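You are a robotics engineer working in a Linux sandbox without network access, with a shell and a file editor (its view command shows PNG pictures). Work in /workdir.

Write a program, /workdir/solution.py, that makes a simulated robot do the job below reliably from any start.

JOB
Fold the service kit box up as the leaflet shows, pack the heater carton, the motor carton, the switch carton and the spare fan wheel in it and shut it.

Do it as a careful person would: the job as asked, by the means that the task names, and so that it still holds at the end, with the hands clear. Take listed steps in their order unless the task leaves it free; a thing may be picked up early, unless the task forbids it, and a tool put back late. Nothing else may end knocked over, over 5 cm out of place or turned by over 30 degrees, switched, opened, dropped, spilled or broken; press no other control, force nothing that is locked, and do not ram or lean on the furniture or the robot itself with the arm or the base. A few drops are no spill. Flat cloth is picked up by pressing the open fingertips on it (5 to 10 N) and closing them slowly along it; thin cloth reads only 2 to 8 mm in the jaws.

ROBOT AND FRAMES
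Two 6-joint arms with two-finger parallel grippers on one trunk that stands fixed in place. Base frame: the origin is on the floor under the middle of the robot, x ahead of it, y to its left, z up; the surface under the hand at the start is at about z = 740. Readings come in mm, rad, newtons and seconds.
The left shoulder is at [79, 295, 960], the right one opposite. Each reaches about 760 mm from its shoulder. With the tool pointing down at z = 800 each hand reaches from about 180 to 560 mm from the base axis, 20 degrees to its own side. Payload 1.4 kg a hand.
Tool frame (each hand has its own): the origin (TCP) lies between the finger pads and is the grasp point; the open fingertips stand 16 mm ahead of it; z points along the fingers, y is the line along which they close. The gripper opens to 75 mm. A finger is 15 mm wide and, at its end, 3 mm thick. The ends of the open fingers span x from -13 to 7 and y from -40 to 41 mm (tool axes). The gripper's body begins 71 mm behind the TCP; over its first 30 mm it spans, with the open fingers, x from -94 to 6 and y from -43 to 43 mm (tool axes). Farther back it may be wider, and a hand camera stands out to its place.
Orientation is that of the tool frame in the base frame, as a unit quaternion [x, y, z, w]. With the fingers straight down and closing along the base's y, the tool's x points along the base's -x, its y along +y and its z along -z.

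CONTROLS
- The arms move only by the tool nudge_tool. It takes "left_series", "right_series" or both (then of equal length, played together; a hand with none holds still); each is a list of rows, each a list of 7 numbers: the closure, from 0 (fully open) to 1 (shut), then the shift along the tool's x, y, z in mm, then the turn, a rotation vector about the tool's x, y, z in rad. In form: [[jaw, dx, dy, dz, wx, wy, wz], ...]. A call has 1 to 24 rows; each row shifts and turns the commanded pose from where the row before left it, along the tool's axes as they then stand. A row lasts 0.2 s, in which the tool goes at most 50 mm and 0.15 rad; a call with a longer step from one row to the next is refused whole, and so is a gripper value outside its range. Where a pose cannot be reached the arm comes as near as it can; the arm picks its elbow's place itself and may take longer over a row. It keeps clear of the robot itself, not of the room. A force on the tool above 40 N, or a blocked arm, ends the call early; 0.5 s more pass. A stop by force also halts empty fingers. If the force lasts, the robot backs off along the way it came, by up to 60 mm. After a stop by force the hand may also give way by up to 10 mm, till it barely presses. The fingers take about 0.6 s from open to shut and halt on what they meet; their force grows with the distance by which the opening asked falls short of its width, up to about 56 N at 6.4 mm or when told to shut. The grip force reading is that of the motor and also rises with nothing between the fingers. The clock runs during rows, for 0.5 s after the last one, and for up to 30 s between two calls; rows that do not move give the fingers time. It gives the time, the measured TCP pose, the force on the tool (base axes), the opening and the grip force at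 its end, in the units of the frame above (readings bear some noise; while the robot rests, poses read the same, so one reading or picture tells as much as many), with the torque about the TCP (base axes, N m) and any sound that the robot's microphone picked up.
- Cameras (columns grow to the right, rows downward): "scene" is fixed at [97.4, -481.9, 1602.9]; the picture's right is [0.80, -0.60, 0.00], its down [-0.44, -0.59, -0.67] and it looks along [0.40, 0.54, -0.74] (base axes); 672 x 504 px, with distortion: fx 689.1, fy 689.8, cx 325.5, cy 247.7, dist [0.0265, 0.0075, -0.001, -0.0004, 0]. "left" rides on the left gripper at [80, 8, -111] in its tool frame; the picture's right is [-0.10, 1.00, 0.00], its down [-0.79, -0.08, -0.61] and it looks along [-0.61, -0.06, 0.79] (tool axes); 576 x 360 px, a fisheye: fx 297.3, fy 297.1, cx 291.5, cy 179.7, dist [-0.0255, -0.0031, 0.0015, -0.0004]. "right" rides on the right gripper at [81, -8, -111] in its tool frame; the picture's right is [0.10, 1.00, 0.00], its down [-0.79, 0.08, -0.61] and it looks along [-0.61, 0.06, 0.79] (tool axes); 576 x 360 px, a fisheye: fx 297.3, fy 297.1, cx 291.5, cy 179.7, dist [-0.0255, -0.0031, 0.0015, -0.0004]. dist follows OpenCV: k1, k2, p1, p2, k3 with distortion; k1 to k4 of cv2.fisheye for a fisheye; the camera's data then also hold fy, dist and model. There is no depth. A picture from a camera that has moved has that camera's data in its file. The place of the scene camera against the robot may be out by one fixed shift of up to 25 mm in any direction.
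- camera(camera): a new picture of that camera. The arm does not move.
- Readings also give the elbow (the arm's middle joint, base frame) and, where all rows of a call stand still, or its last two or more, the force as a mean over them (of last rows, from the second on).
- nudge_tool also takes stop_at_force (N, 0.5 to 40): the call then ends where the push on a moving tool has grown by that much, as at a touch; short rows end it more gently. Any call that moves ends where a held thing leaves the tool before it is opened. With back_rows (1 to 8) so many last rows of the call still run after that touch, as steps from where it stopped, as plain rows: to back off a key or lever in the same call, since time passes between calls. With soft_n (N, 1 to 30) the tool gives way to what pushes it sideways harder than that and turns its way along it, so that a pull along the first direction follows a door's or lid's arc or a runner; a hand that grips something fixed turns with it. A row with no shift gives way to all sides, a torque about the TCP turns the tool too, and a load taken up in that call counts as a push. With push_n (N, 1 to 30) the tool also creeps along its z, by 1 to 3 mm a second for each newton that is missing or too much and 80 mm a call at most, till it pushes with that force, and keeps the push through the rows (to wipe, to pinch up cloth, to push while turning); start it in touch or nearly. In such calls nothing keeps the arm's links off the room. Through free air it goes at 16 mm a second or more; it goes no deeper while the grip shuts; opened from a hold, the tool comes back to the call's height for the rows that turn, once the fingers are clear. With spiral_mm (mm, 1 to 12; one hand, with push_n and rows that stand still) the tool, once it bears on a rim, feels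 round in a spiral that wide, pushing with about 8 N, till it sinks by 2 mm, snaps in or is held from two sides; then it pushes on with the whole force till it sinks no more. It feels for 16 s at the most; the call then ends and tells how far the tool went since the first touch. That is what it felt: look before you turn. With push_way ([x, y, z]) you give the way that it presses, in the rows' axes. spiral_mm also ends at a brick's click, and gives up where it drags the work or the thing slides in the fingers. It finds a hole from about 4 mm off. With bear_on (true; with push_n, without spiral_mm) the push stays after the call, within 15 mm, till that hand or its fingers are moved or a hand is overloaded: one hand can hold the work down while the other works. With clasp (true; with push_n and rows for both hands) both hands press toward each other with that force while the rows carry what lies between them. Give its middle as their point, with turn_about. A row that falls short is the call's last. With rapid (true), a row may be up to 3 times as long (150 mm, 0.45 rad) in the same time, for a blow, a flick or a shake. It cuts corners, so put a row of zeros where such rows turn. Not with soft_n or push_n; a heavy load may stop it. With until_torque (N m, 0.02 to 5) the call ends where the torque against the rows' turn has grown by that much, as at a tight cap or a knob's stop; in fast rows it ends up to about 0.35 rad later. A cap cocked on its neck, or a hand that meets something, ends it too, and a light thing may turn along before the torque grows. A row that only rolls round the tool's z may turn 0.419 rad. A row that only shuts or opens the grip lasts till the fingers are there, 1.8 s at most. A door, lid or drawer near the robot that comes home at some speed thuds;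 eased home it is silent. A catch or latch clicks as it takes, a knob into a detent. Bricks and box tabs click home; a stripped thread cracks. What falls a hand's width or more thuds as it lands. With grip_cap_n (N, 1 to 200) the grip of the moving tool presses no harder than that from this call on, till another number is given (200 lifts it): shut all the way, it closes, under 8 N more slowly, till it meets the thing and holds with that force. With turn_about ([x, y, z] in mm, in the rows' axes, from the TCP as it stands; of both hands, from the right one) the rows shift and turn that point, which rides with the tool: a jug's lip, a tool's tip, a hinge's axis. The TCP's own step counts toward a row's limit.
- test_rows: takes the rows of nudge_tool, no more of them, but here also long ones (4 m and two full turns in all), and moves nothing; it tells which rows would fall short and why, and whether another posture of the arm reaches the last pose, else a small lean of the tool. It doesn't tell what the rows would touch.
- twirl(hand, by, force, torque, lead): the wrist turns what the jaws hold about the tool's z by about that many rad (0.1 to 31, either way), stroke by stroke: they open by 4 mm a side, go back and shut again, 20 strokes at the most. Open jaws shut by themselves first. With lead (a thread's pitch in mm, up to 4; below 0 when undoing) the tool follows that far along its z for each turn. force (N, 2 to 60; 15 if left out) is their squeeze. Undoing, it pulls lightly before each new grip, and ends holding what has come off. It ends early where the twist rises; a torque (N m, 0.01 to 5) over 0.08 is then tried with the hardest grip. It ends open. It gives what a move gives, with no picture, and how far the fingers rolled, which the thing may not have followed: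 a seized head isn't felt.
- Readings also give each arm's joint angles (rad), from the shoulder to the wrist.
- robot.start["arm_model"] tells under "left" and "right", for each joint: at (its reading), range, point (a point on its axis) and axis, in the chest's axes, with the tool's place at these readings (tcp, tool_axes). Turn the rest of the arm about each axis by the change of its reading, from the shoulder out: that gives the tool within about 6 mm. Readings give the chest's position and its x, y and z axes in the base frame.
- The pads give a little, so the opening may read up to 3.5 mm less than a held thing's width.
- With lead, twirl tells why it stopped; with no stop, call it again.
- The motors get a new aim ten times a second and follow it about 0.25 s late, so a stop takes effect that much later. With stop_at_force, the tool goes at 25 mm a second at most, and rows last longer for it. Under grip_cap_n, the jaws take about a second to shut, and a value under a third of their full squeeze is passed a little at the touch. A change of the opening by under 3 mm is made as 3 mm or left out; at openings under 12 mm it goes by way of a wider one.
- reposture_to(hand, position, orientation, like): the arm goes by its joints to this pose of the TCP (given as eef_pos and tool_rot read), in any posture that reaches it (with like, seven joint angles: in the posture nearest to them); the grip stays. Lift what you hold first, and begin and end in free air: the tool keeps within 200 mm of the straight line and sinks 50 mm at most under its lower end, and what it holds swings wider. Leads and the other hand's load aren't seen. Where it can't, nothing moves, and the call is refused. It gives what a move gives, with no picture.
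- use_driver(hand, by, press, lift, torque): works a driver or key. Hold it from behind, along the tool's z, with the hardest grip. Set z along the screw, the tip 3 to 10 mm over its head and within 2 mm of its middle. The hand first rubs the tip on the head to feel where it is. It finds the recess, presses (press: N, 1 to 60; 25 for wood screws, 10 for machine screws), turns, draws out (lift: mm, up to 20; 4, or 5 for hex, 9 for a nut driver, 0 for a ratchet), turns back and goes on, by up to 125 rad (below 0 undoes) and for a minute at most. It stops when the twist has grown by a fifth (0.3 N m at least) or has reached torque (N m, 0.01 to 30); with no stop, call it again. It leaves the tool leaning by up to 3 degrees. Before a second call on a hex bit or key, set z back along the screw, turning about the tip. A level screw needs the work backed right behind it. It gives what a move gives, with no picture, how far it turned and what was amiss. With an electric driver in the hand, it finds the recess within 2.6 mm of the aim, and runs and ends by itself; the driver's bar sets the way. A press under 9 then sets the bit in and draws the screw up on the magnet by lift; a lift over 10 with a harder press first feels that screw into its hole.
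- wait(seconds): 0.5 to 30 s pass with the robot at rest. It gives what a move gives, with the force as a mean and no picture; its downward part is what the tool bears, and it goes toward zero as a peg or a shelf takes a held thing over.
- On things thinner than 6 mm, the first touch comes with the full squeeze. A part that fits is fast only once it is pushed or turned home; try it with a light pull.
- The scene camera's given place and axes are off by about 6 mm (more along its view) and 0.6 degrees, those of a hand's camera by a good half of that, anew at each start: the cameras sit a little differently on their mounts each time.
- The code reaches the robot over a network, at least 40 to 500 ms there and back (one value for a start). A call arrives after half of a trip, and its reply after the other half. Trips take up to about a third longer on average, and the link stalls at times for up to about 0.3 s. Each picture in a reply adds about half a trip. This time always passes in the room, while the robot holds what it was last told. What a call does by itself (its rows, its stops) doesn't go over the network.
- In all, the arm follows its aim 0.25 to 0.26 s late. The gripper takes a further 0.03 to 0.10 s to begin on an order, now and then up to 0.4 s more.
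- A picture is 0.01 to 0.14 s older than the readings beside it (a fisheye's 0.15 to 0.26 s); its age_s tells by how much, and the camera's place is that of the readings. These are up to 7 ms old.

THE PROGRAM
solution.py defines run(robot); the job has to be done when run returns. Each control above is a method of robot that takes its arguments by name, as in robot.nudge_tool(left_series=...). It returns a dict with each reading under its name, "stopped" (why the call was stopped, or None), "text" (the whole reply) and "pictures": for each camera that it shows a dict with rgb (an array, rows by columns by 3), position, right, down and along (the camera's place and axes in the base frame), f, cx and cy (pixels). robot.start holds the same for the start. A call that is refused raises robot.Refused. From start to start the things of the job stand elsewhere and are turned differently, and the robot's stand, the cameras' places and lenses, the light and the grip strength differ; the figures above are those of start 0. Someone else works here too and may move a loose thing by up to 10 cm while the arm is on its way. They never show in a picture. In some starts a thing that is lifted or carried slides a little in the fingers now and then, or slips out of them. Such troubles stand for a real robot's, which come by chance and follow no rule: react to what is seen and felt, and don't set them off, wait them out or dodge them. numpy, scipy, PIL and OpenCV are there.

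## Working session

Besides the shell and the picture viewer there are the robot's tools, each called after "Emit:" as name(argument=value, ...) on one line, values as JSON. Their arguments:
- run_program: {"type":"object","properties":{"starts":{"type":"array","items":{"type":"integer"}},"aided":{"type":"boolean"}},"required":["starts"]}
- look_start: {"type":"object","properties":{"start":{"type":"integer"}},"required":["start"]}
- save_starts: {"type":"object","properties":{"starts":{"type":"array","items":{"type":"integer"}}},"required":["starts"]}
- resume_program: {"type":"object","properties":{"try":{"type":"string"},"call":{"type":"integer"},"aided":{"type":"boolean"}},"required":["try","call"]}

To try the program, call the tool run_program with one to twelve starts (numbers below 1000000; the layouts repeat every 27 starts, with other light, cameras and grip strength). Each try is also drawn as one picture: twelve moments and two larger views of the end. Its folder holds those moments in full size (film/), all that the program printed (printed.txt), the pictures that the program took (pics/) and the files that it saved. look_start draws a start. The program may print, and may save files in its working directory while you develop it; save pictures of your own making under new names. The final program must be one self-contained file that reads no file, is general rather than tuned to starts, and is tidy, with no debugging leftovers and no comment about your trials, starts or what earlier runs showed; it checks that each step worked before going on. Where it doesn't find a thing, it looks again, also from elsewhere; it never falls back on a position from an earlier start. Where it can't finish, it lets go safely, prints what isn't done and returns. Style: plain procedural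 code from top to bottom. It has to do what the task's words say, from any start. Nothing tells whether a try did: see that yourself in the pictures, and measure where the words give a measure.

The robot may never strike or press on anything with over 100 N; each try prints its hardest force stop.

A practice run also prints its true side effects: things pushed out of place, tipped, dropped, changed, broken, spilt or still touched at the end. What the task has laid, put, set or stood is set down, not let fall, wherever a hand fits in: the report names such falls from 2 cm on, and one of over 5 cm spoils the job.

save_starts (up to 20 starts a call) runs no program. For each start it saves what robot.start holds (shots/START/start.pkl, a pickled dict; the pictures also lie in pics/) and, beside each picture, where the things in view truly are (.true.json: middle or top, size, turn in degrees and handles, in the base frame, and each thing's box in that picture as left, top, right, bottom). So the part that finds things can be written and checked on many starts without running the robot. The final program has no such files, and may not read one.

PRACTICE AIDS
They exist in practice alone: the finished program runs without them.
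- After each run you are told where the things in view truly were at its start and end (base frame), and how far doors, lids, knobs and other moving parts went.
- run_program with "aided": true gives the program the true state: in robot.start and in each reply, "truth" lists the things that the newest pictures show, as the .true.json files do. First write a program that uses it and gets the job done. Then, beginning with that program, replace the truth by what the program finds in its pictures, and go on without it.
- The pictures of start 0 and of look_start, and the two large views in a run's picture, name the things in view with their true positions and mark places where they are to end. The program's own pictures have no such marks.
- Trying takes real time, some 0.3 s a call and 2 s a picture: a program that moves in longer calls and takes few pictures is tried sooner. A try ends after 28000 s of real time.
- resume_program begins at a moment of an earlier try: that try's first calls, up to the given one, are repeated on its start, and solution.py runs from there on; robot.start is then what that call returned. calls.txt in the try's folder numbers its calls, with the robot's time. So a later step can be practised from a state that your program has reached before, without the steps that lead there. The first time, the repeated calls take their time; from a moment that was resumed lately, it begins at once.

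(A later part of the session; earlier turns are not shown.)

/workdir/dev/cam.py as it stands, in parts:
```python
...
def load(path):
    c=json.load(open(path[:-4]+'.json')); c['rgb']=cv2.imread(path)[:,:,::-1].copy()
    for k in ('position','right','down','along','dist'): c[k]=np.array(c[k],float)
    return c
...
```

View /workdir/v/a.png

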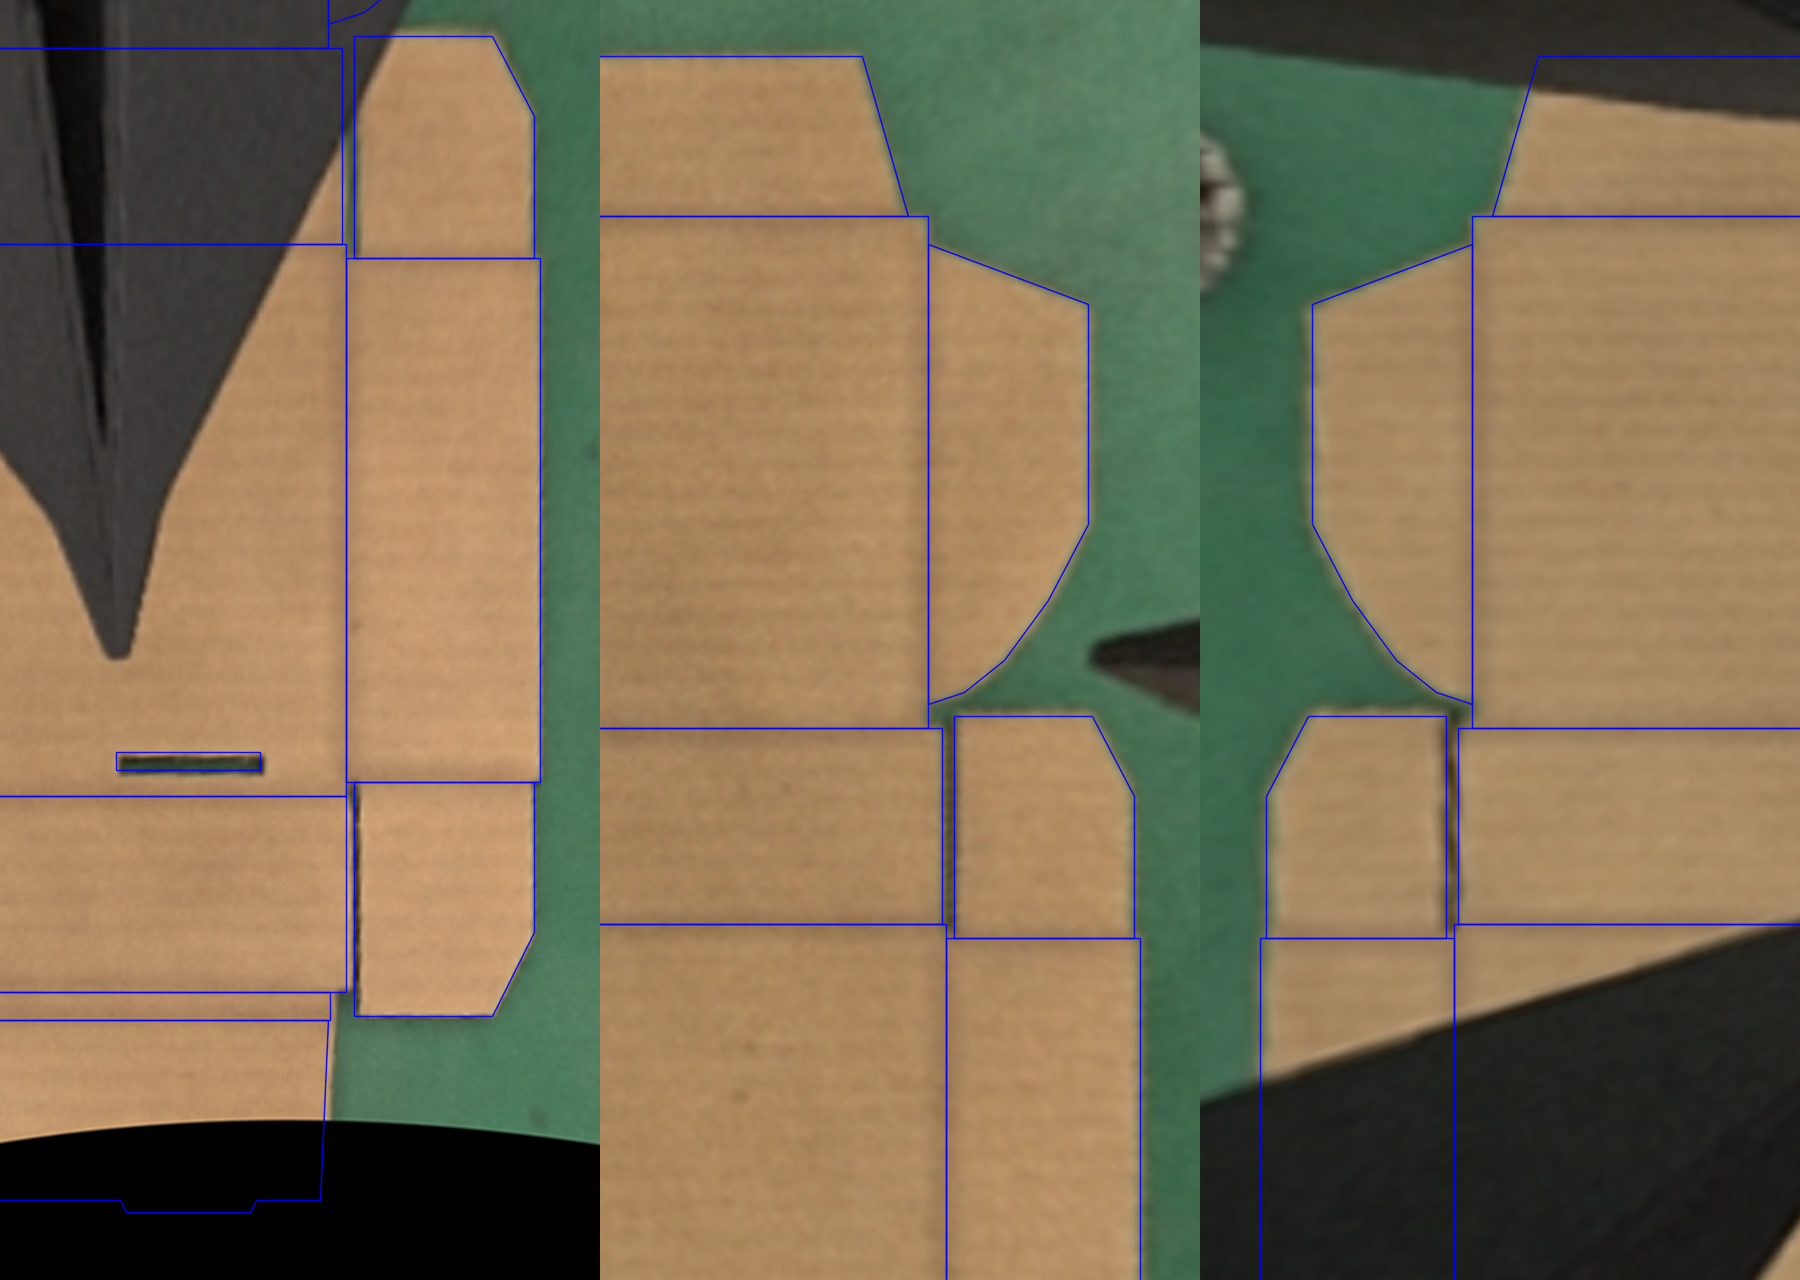

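```bash
cd /workdir; ls dev runs; cat dev/kin.py dev/mot.py dev/mk.sh
```

```text
dev:
box.py
cam.py
e1.py
kin.py
mk.sh
mot.py
sheet.py
t1.py

runs:
003_start0
004_start5
005_start5
006_start1
007_start1
008_start5
009_start5
010_start0
011_start0
012_start0
013_start0
import numpy as np
from scipy.spatial.transform import Rotation as Ro
SIDE={'left':1,'right':-1}
LO=np.array([-2.58,-1.536,0.035,-1.536,-1.536,-2.059]); HI=np.array([2.58,2.059,3.054,1.536,1.536,2.059])
def unit(v):
    v=np.asarray(v,float); return v/np.linalg.norm(v)
def ik(hand,p,R):
    """joint angles (left-arm signs), reach reserve, and joint places"""
    base=np.array([60.,300.*SIDE[hand],960.])
    w=p-166.2*R[:,2]-44.4*R[:,0]-base
    yaw=np.arctan2(w[1],w[0]); e=np.array([np.cos(yaw),np.sin(yaw),0]); a=np.array([-e[1],e[0],0]); up=np.array([0,0,1.])
    z=R[:,2]; j5=np.arcsin(np.clip(z@a,-1,1)); s=np.arctan2(z@e,z[2])%(2*np.pi)
    d=np.sin(s)*e+np.cos(s)*up
    x0=np.cross(a,d)
    j6=np.arctan2(R[:,0]@np.cross(z,x0),R[:,0]@x0)
    k=w-74*d-20*e; r,h=k@e,k[2]; L=np.hypot(r,h)
    c=np.clip((L*L-264**2-252.3**2)/(2*264*252.3),-1,1); b=np.arccos(c)
    j2=np.arctan2(r,h)-np.arctan2(252.3*np.sin(b),264+252.3*c); j3=b+0.2402
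    q=np.array([-yaw,j2,j3,s-j2-j3,j5,-j6])
    sh=base+20*e
    return q,516.3-L,[sh,sh+264*(np.sin(j2)*e+np.cos(j2)*up),base+w-74*d,base+w]
def margin(hand,p,R):
    q,res,_=ik(hand,p,R)
    return min(np.min(q-LO),np.min(HI-q),res/100)
def frame(z,x):
    z=unit(z); x=np.asarray(x,float); x=unit(x-z*(x@z)); return np.array([x,np.cross(z,x),z]).T
def rot(axis,deg): return Ro.from_rotvec(unit(axis)*np.radians(deg)).as_matrix()
def fk(hand,q):
    """tool pose, and the axes and points of the joints"""
    base=np.array([60.,300.*SIDE[hand],960.]); up=np.array([0,0,1.])
    e=np.array([np.cos(q[0]),-np.sin(q[0]),0]); a=np.array([-e[1],e[0],0])
    dr=lambda t:np.sin(t)*e+np.cos(t)*up
    p2=base+20*e; p3=p2+264*dr(q[1]); p4=p3+252.3*dr(q[1]+q[2]-0.2402); d=dr(q[1]+q[2]+q[3]); w=p4+74*d
    x0=np.cross(a,d); z=d*np.cos(q[4])+a*np.sin(q[4]); x=x0*np.cos(q[5])-np.cross(z,x0)*np.sin(q[5])
    R=np.array([x,np.cross(z,x),z]).T
    return w+166.2*z+44.4*x,R,np.array([-up,a,a,a,-x0,-z]),np.array([base,p2,p3,p4,w,w])
def jac(hand,q,p):
    _,_,ax,pt=fk(hand,q); return np.vstack([np.cross(ax,(p-pt)/1000).T,ax.T])
import json
class S: pass
HANDS=('left','right')
def init(robot):
    S.robot=robot; S.r=robot.start; S.log=open('log.txt','w'); S.dat=open('dat.jsonl','w'); S.cmd={}; S.jaw={}; S.n=0; S.truth={}; S.show=HANDS; S.lax=False
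    for h in HANDS:
        S.cmd[h]=meas(h); S.jaw[h]=float(np.clip(1-S.r[h+'_opening']/75,0,1))
    keep(S.r)
def keep(r):
    if r.get('truth') is not None: S.truth={t['name'].replace('service kit box ',''):t for t in r['truth']}
def log(*a):
    print(*a,file=S.log); S.log.flush()
def meas(h): return np.array(S.r[h+'_eef_pos'],float),Ro.from_quat(S.r[h+'_tool_rot']).as_matrix()
def extra(): return [l for l in S.r['text'].split('\n') if not l.startswith(('time_s','left_','right_','chest','left joints allow','right joints allow','stopped in row','stops so far'))]
def status(tag=''):
    S.dat.write(json.dumps({'n':S.n,'tag':tag,'r':{k:v for k,v in S.r.items() if k not in('pictures','text','arm_model')},'cmd':{h:[S.cmd[h][0].tolist(),S.cmd[h][1].tolist()] for h in HANDS}})+'\n'); S.dat.flush()
    T=S.truth; b=T.get('service kit box',{})
    ang=' '.join(f"{''.join(w[0] for w in n.split())}={t['now']:.0f}" for n,t in T.items() if 'now' in t and abs(t['now'])>0.4)
    hs=' '.join(f"{h[0]}:{np.round(meas(h)[0]).astype(int).tolist()} e{np.round(meas(h)[0]-S.cmd[h][0]).astype(int).tolist()} F{np.round(S.r[h+'_force']).astype(int).tolist()} o{S.r[h+'_opening']:.0f}" for h in S.show).replace(', ',',')
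    log(f"#{S.n} {tag} {hs} | {' '.join(str(int(x)) for x in b.get('centre',[]))} y{b.get('yaw',0):.0f} t{b.get('tilt')} {ang}"+((' touch' if 'as was asked' in S.r['stopped'] else f" STOP {S.r['stopped'][:160]}") if S.r['stopped'] else '')+''.join('\n      >> '+l for l in extra()))
def go(tag='',step=25,turn=0.12,**kw):
    """kw: left/right = list of (p,R[,jaw]); other keys go to nudge_tool"""
    ways={h:kw.pop(h) for h in HANDS if h in kw}
    ways={h:([w] if isinstance(w,tuple) else w) for h,w in ways.items() if w is not None}
    m=max(len(w) for w in ways.values()); rows={h:[] for h in ways}; poses={h:[] for h in ways}
    cur={h:(*S.cmd[h],S.jaw[h]) for h in ways}
    for i in range(m):
        seg={}; n=1
        for h,w in ways.items():
            t=w[min(i,len(w)-1)]; p,R,j=cur[h]
            t=(np.array(t[0],float) if t[0] is not None else p,t[1] if t[1] is not None else R,t[2] if len(t)>2 else j)
            v=Ro.from_matrix(R.T@t[1]).as_rotvec(); seg[h]=(t,v)
            n=max(n,int(np.ceil(np.linalg.norm(t[0]-p)/step-1e-6)),int(np.ceil(np.linalg.norm(v)/turn-1e-6)))
        for h,(t,v) in seg.items():
            p,R,j=cur[h]; Rk=R
            for k in range(1,n+1):
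                rows[h].append([float(x) for x in (j+(t[2]-j)*k/n,*(Rk.T@(t[0]-p)/n),*(v/n))]); Rk=R@Ro.from_rotvec(v*k/n).as_matrix()
                poses[h].append((p+(t[0]-p)*k/n,Rk))
            cur[h]=t
    for h in ways:
        mg=min(margin(h,*q) for q in poses[h])
        if mg<0.02: log('   MARGIN',tag,h,round(mg,2),np.round(ik(h,*min(poses[h],key=lambda q:margin(h,*q)))[0],2))
    N=len(next(iter(rows.values())))
    for a in range(0,N,24):
        S.r=S.robot.nudge_tool(**{h+'_series':rows[h][a:a+24] for h in ways},**kw); S.n+=1; keep(S.r)
        for h in ways:
            e=min(a+24,N)-1; S.cmd[h]=poses[h][e]; S.jaw[h]=rows[h][e][0]
            if S.r['stopped'] or 'push_n' in kw or 'short' in S.r['text']: S.cmd[h]=(meas(h)[0],S.cmd[h][1] if np.linalg.norm(Ro.from_matrix(S.cmd[h][1].T@meas(h)[1]).as_rotvec())<0.04 else meas(h)[1])
        if S.r['stopped']: break
    status(tag)
    if 'out of reach' in S.r['text'] and not S.lax: raise RuntimeError('short')
    return S.r['stopped']
def pic(c):
    r=S.robot.camera(camera=c); S.n+=1; keep(r); return r['pictures'][c]
def wait(s=0.5,tag='wait'):
    S.r=S.robot.wait(seconds=s); S.n+=1; keep(S.r); status(tag)
def boxframe():
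    b=S.truth['service kit box']; return np.array([b['centre'][0],b['centre'][1],740.]),rot([0,0,1],b['yaw'])
UP=np.array([0,0,1.])
def tipat(p,R,off=(0,0,16)): return (np.asarray(p,float)-R@np.array(off,float),R)
def touch(h,depth=30,f=6,d=-UP,step=3):
    return go('touch',step=step,stop_at_force=f,**{h:(S.cmd[h][0]+np.asarray(d)*depth,None)})
def rel(h,d,tag='rel',**kw): return go(tag,**{h:(S.cmd[h][0]+np.asarray(d,float),None)},**kw)

def bear(h,n,way=-UP,rows=6):
    R=S.cmd[h][1]
    return go('bear',push_n=n,bear_on=True,push_way=[float(x) for x in R.T@np.asarray(way,float)],**{h:[(None,None)]*rows})

def lag(h,d=-UP): return (S.cmd[h][0]-meas(h)[0])@d
def press(h,want,d=-UP,tol=2.5,most=70):
    gone=0
    for i in range(8):
        need=want-lag(h,d)
        if abs(need)<tol or gone>most: return
        need=max(need,10) if lag(h,d)<5 and need>0 else need
        gone+=need; rel(h,d*need,'press',step=4)
def servo(h,p,R=None,n=3,tol=2.5,cap=45,tag='servo',step=8):
    for i in range(n):
        e=p-meas(h)[0]
        if i and np.linalg.norm(e)<tol: return
        c=S.cmd[h][0]+e; d=c-p
        if np.linalg.norm(d)>cap: c=p+unit(d)*cap
        go(tag,step=step,**{h:(c,R)})
#!/bin/bash
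cd /workdir; cat dev/kin.py dev/cam.py dev/mot.py $@ > solution.py; python3 -c "import ast;ast.parse(open('solution.py').read())"
```

```bash
cd /workdir; cat dev/cam.py dev/box.py dev/t1.py dev/e1.py dev/sheet.py
```

```text
import numpy as np, cv2, json, pickle
def load(path):
    c=json.load(open(path[:-4]+'.json')); c['rgb']=cv2.imread(path)[:,:,::-1].copy()
    for k in ('position','right','down','along','dist'): c[k]=np.array(c[k],float)
    return c
def cam_R(c):
    R=np.array([c['right'],c['down'],c['along']],float).T
    u,_,v=np.linalg.svd(R); return u@v
def lens(c,q):
    d=c['dist']
    if c['model']=='fisheye':
        r=np.hypot(q[...,0],q[...,1])+1e-9; t=np.arctan2(r,q[...,2]); t2=t*t
        s=t*(1+t2*(d[0]+t2*(d[1]+t2*(d[2]+t2*d[3]))))/r
        x,y=q[...,0]*s,q[...,1]*s
    else:
        z=np.maximum(q[...,2],1e-3); a,b=q[...,0]/z,q[...,1]/z; r2=a*a+b*b
        k=1+r2*(d[0]+r2*(d[1]+r2*d[4]))
        x=a*k+2*d[2]*a*b+d[3]*(r2+2*a*a); y=b*k+d[2]*(r2+2*b*b)+2*d[3]*a*b
    return np.stack([c['cx']+c['f']*x,c['cy']+c['fy']*y],-1)
def project(c,P): return lens(c,(np.asarray(P,float)-c['position'])@cam_R(c))
def rays_cam(c,uv):
    uv=np.asarray(uv,float).reshape(-1,1,2); K=np.array([[c['f'],0,c['cx']],[0,c['fy'],c['cy']],[0,0,1]])
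    if c['model']=='fisheye':
        x=(uv[:,0,0]-c['cx'])/c['f']; y=(uv[:,0,1]-c['cy'])/c['fy']; td=np.hypot(x,y)+1e-9; t=td.copy(); d=c['dist']
        for _ in range(8):
            t2=t*t; t=td/(1+t2*(d[0]+t2*(d[1]+t2*(d[2]+t2*d[3]))))
        return np.stack([x/td*np.sin(t),y/td*np.sin(t),np.cos(t)],-1)
    n=cv2.undistortPoints(uv,K,c['dist'])[:,0]; q=np.c_[n,np.ones(len(n))]; return q/np.linalg.norm(q,axis=1)[:,None]
def on_plane(c,uv,z):
    d=rays_cam(c,uv)@cam_R(c).T; return c['position']+d*((z-c['position'][2])/d[:,2])[:,None]
def rectify(c,o,yaw,xr,yr,s=3,z=743):
    X,Y=np.meshgrid(np.arange(xr[0],xr[1],1/s),np.arange(yr[1],yr[0],-1/s))
    a=np.radians(yaw); P=np.stack([o[0]+np.cos(a)*X-np.sin(a)*Y,o[1]+np.sin(a)*X+np.cos(a)*Y,X*0+z],-1)
    uv=project(c,P).astype(np.float32)
    return cv2.remap(c['rgb'],uv[...,0],uv[...,1],cv2.INTER_CUBIC)
def save(p,im): cv2.imwrite(p,np.ascontiguousarray(im[:,:,::-1]))
import numpy as np, cv2
from scipy.spatial.transform import Rotation as Ro
TH=3.0
def mirror(half): return half+[(-x,y) for x,y in half[::-1]]
# name: (parent, hinge point, hinge axis, outline in the flat blank)
PANELS={'floor':(None,None,None,mirror([(86.5,-69),(86.5,69)])),
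 'front':('floor',(0,-69),(-1,0),mirror([(86.5,-118),(86.5,-69)])),
 'top':('front',(0,-118),(-1,0),mirror([(82.5,-125),(82.5,-118)])),
 'inner':('top',(0,-125),(-1,0),mirror([(30,-170),(31.5,-173),(62.5,-173),(64,-170),(80,-170),(82,-125)])),
 'back':('floor',(0,69),(1,0),mirror([(85.5,69),(85.5,118)])),
 'lid':('back',(0,118),(1,0),mirror([(82,118),(82,246)])),
 'flap':('lid',(0,246),(1,0),mirror([(77,246),(65.5,286)]))}
for s,n in ((1,'R'),(-1,'L')):
    m=lambda pts:[(s*x,y) for x,y in pts][::s]
    PANELS['side'+n]=('floor',(s*86.5,0),(0,-s),m([(86.5,-65.5),(135,-65.5),(135,65.5),(86.5,65.5)]))
    PANELS['fear'+n]=('side'+n,(0,-65.5),(-1,0),m([(88.5,-124),(123,-124),(133.5,-103),(133.5,-65.5),(88.5,-65.5)]))
    PANELS['bear'+n]=('side'+n,(0,65.5),(1,0),m([(88.5,65.5),(133.5,65.5),(133.5,101),(123,121),(88.5,121)]))
    PANELS['wing'+n]=('lid',(s*82,0),(0,-s),m([(82,124),(91,127),(101,135),(112,150),(122,169),(122,224),(82,239)]))
SLOTS=[[(s*x,y) for x,y in [(29,-62.5),(29,-58),(65,-58),(65,-62.5)]][::s] for s in (1,-1)]
import sys,glob; sys.path.insert(0,'/workdir/dev')
from cam import *; from box import *; from kin import *
from scipy.ndimage import map_coordinates, gaussian_filter
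def outline(step=6):
    P=[];N=[]
    polys=[np.array(v[3],np.float32) for v in PANELS.values()]
    for poly in polys+[np.array(s,np.float32) for s in SLOTS]:
        for a,b in zip(poly,np.roll(poly,-1,0)):
            L=np.linalg.norm(b-a)
            if L<8: continue
            n=np.array([b[1]-a[1],a[0]-b[0]])/L
            for t in (np.arange(int(L/step))+0.5)/int(L/step):
                p=a+(b-a)*t
                if any(p is not None and poly is q for q in polys) and any(cv2.pointPolygonTest(q,tuple(map(float,p+n*d)),False)>=0 for q in polys for d in (1,4)): continue
                P.append([*p,3]);N.append([*n,0])
    return np.array(P,float),np.array(N,float)
P,N=outline()
def fit(c,Rc,pc,ranges=(25,12,6,3,3)):
    im=c['rgb'].astype(np.float32); g=gaussian_filter(im[...,0],0.6); ok=gaussian_filter(im[...,0]-im[...,2]*1.15,1)
    for rg in ranges:
        f=lambda R,p,X:lens(c,(X-p)@R)
        u=f(Rc,pc,P); t=f(Rc,pc,P+np.cross(N,[0,0,1]))-u; n=np.c_[t[:,1],-t[:,0]]; n/=np.linalg.norm(n,axis=1)[:,None]; n*=np.sign(((f(Rc,pc,P+N)-u)*n).sum(1))[:,None]
        s=np.arange(-rg,rg+.01,.25); smp=lambda I,d:map_coordinates(I,[(u[:,1,None]+n[:,1,None]*(s+d)),(u[:,0,None]+n[:,0,None]*(s+d))],order=1,cval=0)
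        sc=(smp(g,-.75)-smp(g,.75))*(smp(ok,-2.5)>20)*(smp(g,2.5)>0)
        k=sc.argmax(1); d=s[k]; good=(sc.max(1)>20)&(k>0)&(k<len(s)-1)&(smp(im[...,1]-im[...,0],4)[np.arange(len(k)),k]>10)
        tg=u+n*d[:,None]
        for it in range(5):
            r=((f(Rc,pc,P)-tg)*n).sum(1); J=[]
            for j in range(6):
                e=np.zeros(6); e[j]=1e-3 if j<3 else 1e-1
                J.append((((f(Ro.from_rotvec(e[:3]).as_matrix()@Rc,pc+e[3:],P)-tg)*n).sum(1)-r)/e[j])
            J=np.array(J).T; w=good/(1+(r/(rg/4))**2)
            x=-np.linalg.solve(J.T@(J*w[:,None])+np.diag([100]*3+[.01]*3),J.T@(w*r)); Rc=Ro.from_rotvec(x[:3]).as_matrix()@Rc; pc=pc+x[3:]
    return Rc,pc,good,r
if __name__=='__main__':
    acc=[]
    for f,o,yaw in [('runs/004_start5/pics/009_left.png',(423,6),172),('runs/004_start5/pics/002_right.png',(423,6),172),('runs/004_start5/pics/003_left.png',(423,6),172),('runs/009_start5/pics/033_left.png',(392,22),172),('shots/0/pics/000_left.png',(467,147),162),('shots/5/pics/000_right.png',(423,6),172),('shots/13/pics/000_right.png',(434,150),177),('shots/8/pics/000_left.png',(424,187),26)]:
        c=load(f); B=rot([0,0,1],yaw); o=np.array([*o,740.])
        R0,p0=B.T@cam_R(c),B.T@(c['position']-o)
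        R,p,good,r=fit(c,R0,p0)
        tip=np.array([0,-18,148.])
        print(f[-28:],good.sum(),np.round(np.median(np.abs(r[good])),2),'rot',np.round(np.degrees(B@Ro.from_matrix(R@R0.T).as_rotvec()),1),'cam',np.round(B@(p-p0),1),'tip',np.round(B@(p+R@tip-p0-R0@tip),1))
        c.update(position=p,right=R[:,0],down=R[:,1],along=R[:,2])
        acc.append(rectify(c,(0,0),0,(-150,150),(-190,300),4,z=3))
    def draw(im):
        im=im.copy()
        for q in [v[3] for v in PANELS.values()]+SLOTS: cv2.polylines(im,[np.round((np.array(q)*[1,-1]+[150,300])*4*16).astype(np.int32)],True,(0,0,255),1,cv2.LINE_AA,4)
        return im
    save('v/a.png',np.hstack([draw(acc[0])[680:,600:],draw(acc[7])[:1280,600:],draw(acc[6])[:1280,:600]]))
def run(robot):
    init(robot); S.show=HANDS
    o,B=boxframe(); W=lambda x,y,z=0:o+B@np.array([x,y,z],float)
    inward=B@np.array([-1.,0,0]); along=np.cross(UP,inward)
    e=np.radians(66); RL=frame(inward*np.cos(e)-UP*np.sin(e),-along)
    sgn=-np.sign(RL[2,1]); off=(3,sgn*37.5,16)
    go('over',left=(*tipat(W(146,-5,40),RL,off),0.0))
    go('over',left=(*tipat(W(146,-5,-18),RL,off),0.0),step=6)
    press('right',45);  S.show=('left',)
    for ph in (0,8,16,26,38,None,50,65,80,None,95,110,None,125,140,None):
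        o,B=boxframe()
        if ph is None:
            pic('left'); p=meas('left')[0]; go('back',left=(p-inward*45-UP*0,None),step=8); wait(1); go('fwd',left=(p-inward*5,None),step=8); continue
        a=np.radians(ph)
        if ph<66: tip=W(86.5+50*np.cos(a),-5,50*np.sin(a))+RL[:,2]*20
        else: tip=W(86.5+32*np.cos(a)+2*np.sin(a),-5,32*np.sin(a))
        servo('left',tipat(tip,RL,off)[0],n=2,tag=f's{ph}')
    rel('left',-inward*40); wait(10)
import sys,glob,cv2,numpy as np,os
# sheet.py run cols scale [pattern or indices...]
d=sorted(glob.glob(f'/workdir/runs/{int(sys.argv[1]):03d}_*'))[0]; cols=int(sys.argv[2]); sc=float(sys.argv[3])
fs=[f for f in sorted(glob.glob(d+'/pics/*.png'),key=lambda f:int(os.path.basename(f).split('_')[0])) if not os.path.basename(f).startswith('000')]
if len(sys.argv)>4:
    a=sys.argv[4]
    if a=='film': fs=sorted(glob.glob(d+'/film/*.png')); a=sys.argv[5] if len(sys.argv)>5 else ':'
    if a in('left','right','scene'): fs=[f for f in fs if a in os.path.basename(f)]; a=sys.argv[5] if len(sys.argv)>5 else ':'
    fs=eval(f'fs[{a}]') if ':' in a else [fs[int(i)] for i in a.split(',')]
ims=[]
for f in fs:
    im=cv2.imread(f); im=cv2.resize(im,None,fx=sc,fy=sc,interpolation=cv2.INTER_AREA if sc<1 else cv2.INTER_CUBIC)
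    im=(255*(im/255.)**0.75).astype(np.uint8)
    cv2.putText(im,os.path.basename(f)[:-4],(5,16),0,0.55,(0,255,255),2); ims.append(im)
h=max(i.shape[0] for i in ims); w=max(i.shape[1] for i in ims)
W=np.zeros((h*((len(ims)+cols-1)//cols),w*cols,3),np.uint8)
for k,i in enumerate(ims): W[h*(k//cols):h*(k//cols)+i.shape[0],w*(k%cols):w*(k%cols)+i.shape[1]]=i
cv2.imwrite('/workdir/v/s.png',W); print(len(fs),W.shape)
```

View /workdir/start0/pics/000_scene.png

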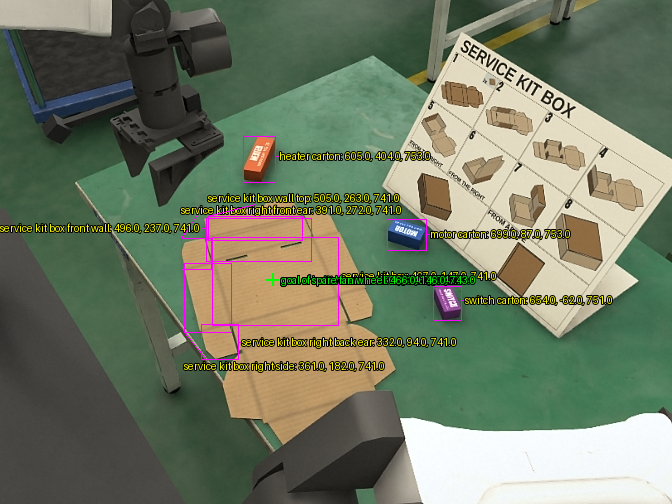

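```bash
cd /workdir; ls v | head -50; python3 -c "
import json,glob
for s in range(27):
    t=json.load(open(f'shots/{s}/pics/000_scene.true.json'))
    T=t if isinstance(t,list) else t.get('things',t)
    D={}
    for c in ('scene','left','right'):
        t=json.load(open(f'shots/{s}/pics/000_{c}.true.json'))
        T=t if isinstance(t,list) else t.get('things',t)
        for x in T: D[x['name']]=x
    print(s,' '.join(f\"{n.split()[0][:4]}({int(x['centre'][0])},{int(x['centre'][1])},y{x.get('yaw',0):.0f})\" for n,x in D.items() if 'centre' in x and (not n.startswith('service kit box ')) ))
"
```

```text
a.png
leaf.png
s.png
sc0.png
sc1.png
sc2.png
0 serv(467,147,y162) heat(605,404,y41) moto(699,87,y119) swit(654,-62,y-114) spar(519,-305,y-149) yell(370,-550,y-90) blue(445,-590,y-90) red(370,-630,y-90) gree(445,-680,y-90) whit(370,-710,y-90)
1 serv(511,88,y179) heat(481,478,y80) moto(572,407,y-8) swit(534,-333,y137) spar(454,-291,y149) yell(370,-550,y-90) blue(445,-590,y-90) red(370,-630,y-90) gree(445,-680,y-90)
2 serv(456,-67,y-170) heat(696,70,y-30) moto(268,73,y128) swit(260,-146,y-55) spar(301,-318,y-27)
3 serv(475,-21,y-168) heat(529,262,y134) moto(389,259,y144) swit(357,-325,y-134) spar(568,-410,y53)
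4 serv(454,202,y-157) heat(342,440,y-126) moto(687,346,y70) swit(424,-135,y-19) spar(657,-297,y80) yell(320,-500,y-90) blue(395,-540,y-90) red(320,-580,y-90)
5 serv(423,6,y172) heat(442,275,y2) moto(692,149,y-20) swit(465,-357,y-180) spar(513,-282,y-163)
6 serv(533,-31,y151) heat(529,322,y145) moto(349,339,y-160) swit(574,-357,y-2) spar(625,-237,y-135)
7 serv(468,103,y-165) heat(442,449,y-112) moto(761,452,y-88) swit(412,-212,y-134) spar(377,-316,y142)
8 serv(424,187,y26) heat(595,535,y-94) moto(645,148,y-15) swit(486,-315,y115) spar(346,-251,y64)
9 serv(484,-34,y-152) heat(422,252,y-146) moto(713,84,y162) swit(432,-364,y141) spar(401,-283,y-90)
10 serv(454,-14,y-33) heat(425,335,y-28) moto(245,333,y87) swit(271,-198,y157) spar(480,-258,y-17)
11 serv(476,96,y-149) heat(379,539,y-112) moto(506,407,y155) swit(343,-269,y163) spar(380,-144,y146)
12 serv(515,-73,y38) heat(657,289,y54) moto(633,182,y-94) swit(472,-325,y164) spar(390,-333,y-94)
13 serv(434,150,y177) heat(377,499,y-176) moto(574,391,y-86) swit(313,-214,y-41) spar(586,-106,y8)
14 serv(480,86,y-173) heat(370,356,y-175) moto(560,330,y-53) swit(300,-122,y-45) spar(638,-204,y2)
15 serv(455,-31,y157) heat(677,142,y-161) moto(319,290,y-105) swit(545,-570,y-120) spar(292,-404,y-169)
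16 serv(496,13,y10) heat(593,374,y65) moto(462,330,y46) swit(407,-293,y-152) spar(555,-395,y-97)
17 serv(402,181,y8) heat(611,357,y-172) moto(478,480,y19) swit(533,-162,y16) spar(307,-187,y47)
18 serv(337,145,y139) heat(315,459,y-169) moto(564,453,y35) swit(408,-160,y-38) spar(532,-163,y121)
19 serv(365,-55,y-177) heat(357,214,y-95) moto(585,-88,y95) swit(570,-512,y172) spar(539,-348,y-37) yell(270,-700,y-90) blue(345,-740,y-90) red(270,-780,y-90)
20 serv(490,21,y-8) heat(511,430,y3) moto(337,398,y-62) swit(294,-43,y53) spar(549,-240,y71)
21 serv(422,133,y-158) heat(424,477,y109) moto(576,374,y105) swit(602,-188,y72) spar(644,131,y-22)
22 serv(442,-182,y-14) heat(449,270,y-89) moto(654,211,y-115) swit(509,-365,y104) spar(591,-410,y-56) yell(320,-700,y-90) blue(395,-740,y-90)
23 serv(440,39,y-20) heat(471,377,y165) moto(614,411,y65) swit(407,-181,y-27) spar(444,-367,y85)
24 serv(506,156,y-177) heat(287,259,y127) moto(503,417,y134) swit(625,-267,y-132) spar(354,-341,y-115)
25 serv(519,36,y114) heat(375,425,y74) moto(588,378,y171) swit(598,-238,y86) spar(324,-224,y-99)
26 serv(411,146,y-173) heat(345,362,y-177) moto(616,331,y-78) swit(382,-192,y-148) spar(296,-179,y173)
```

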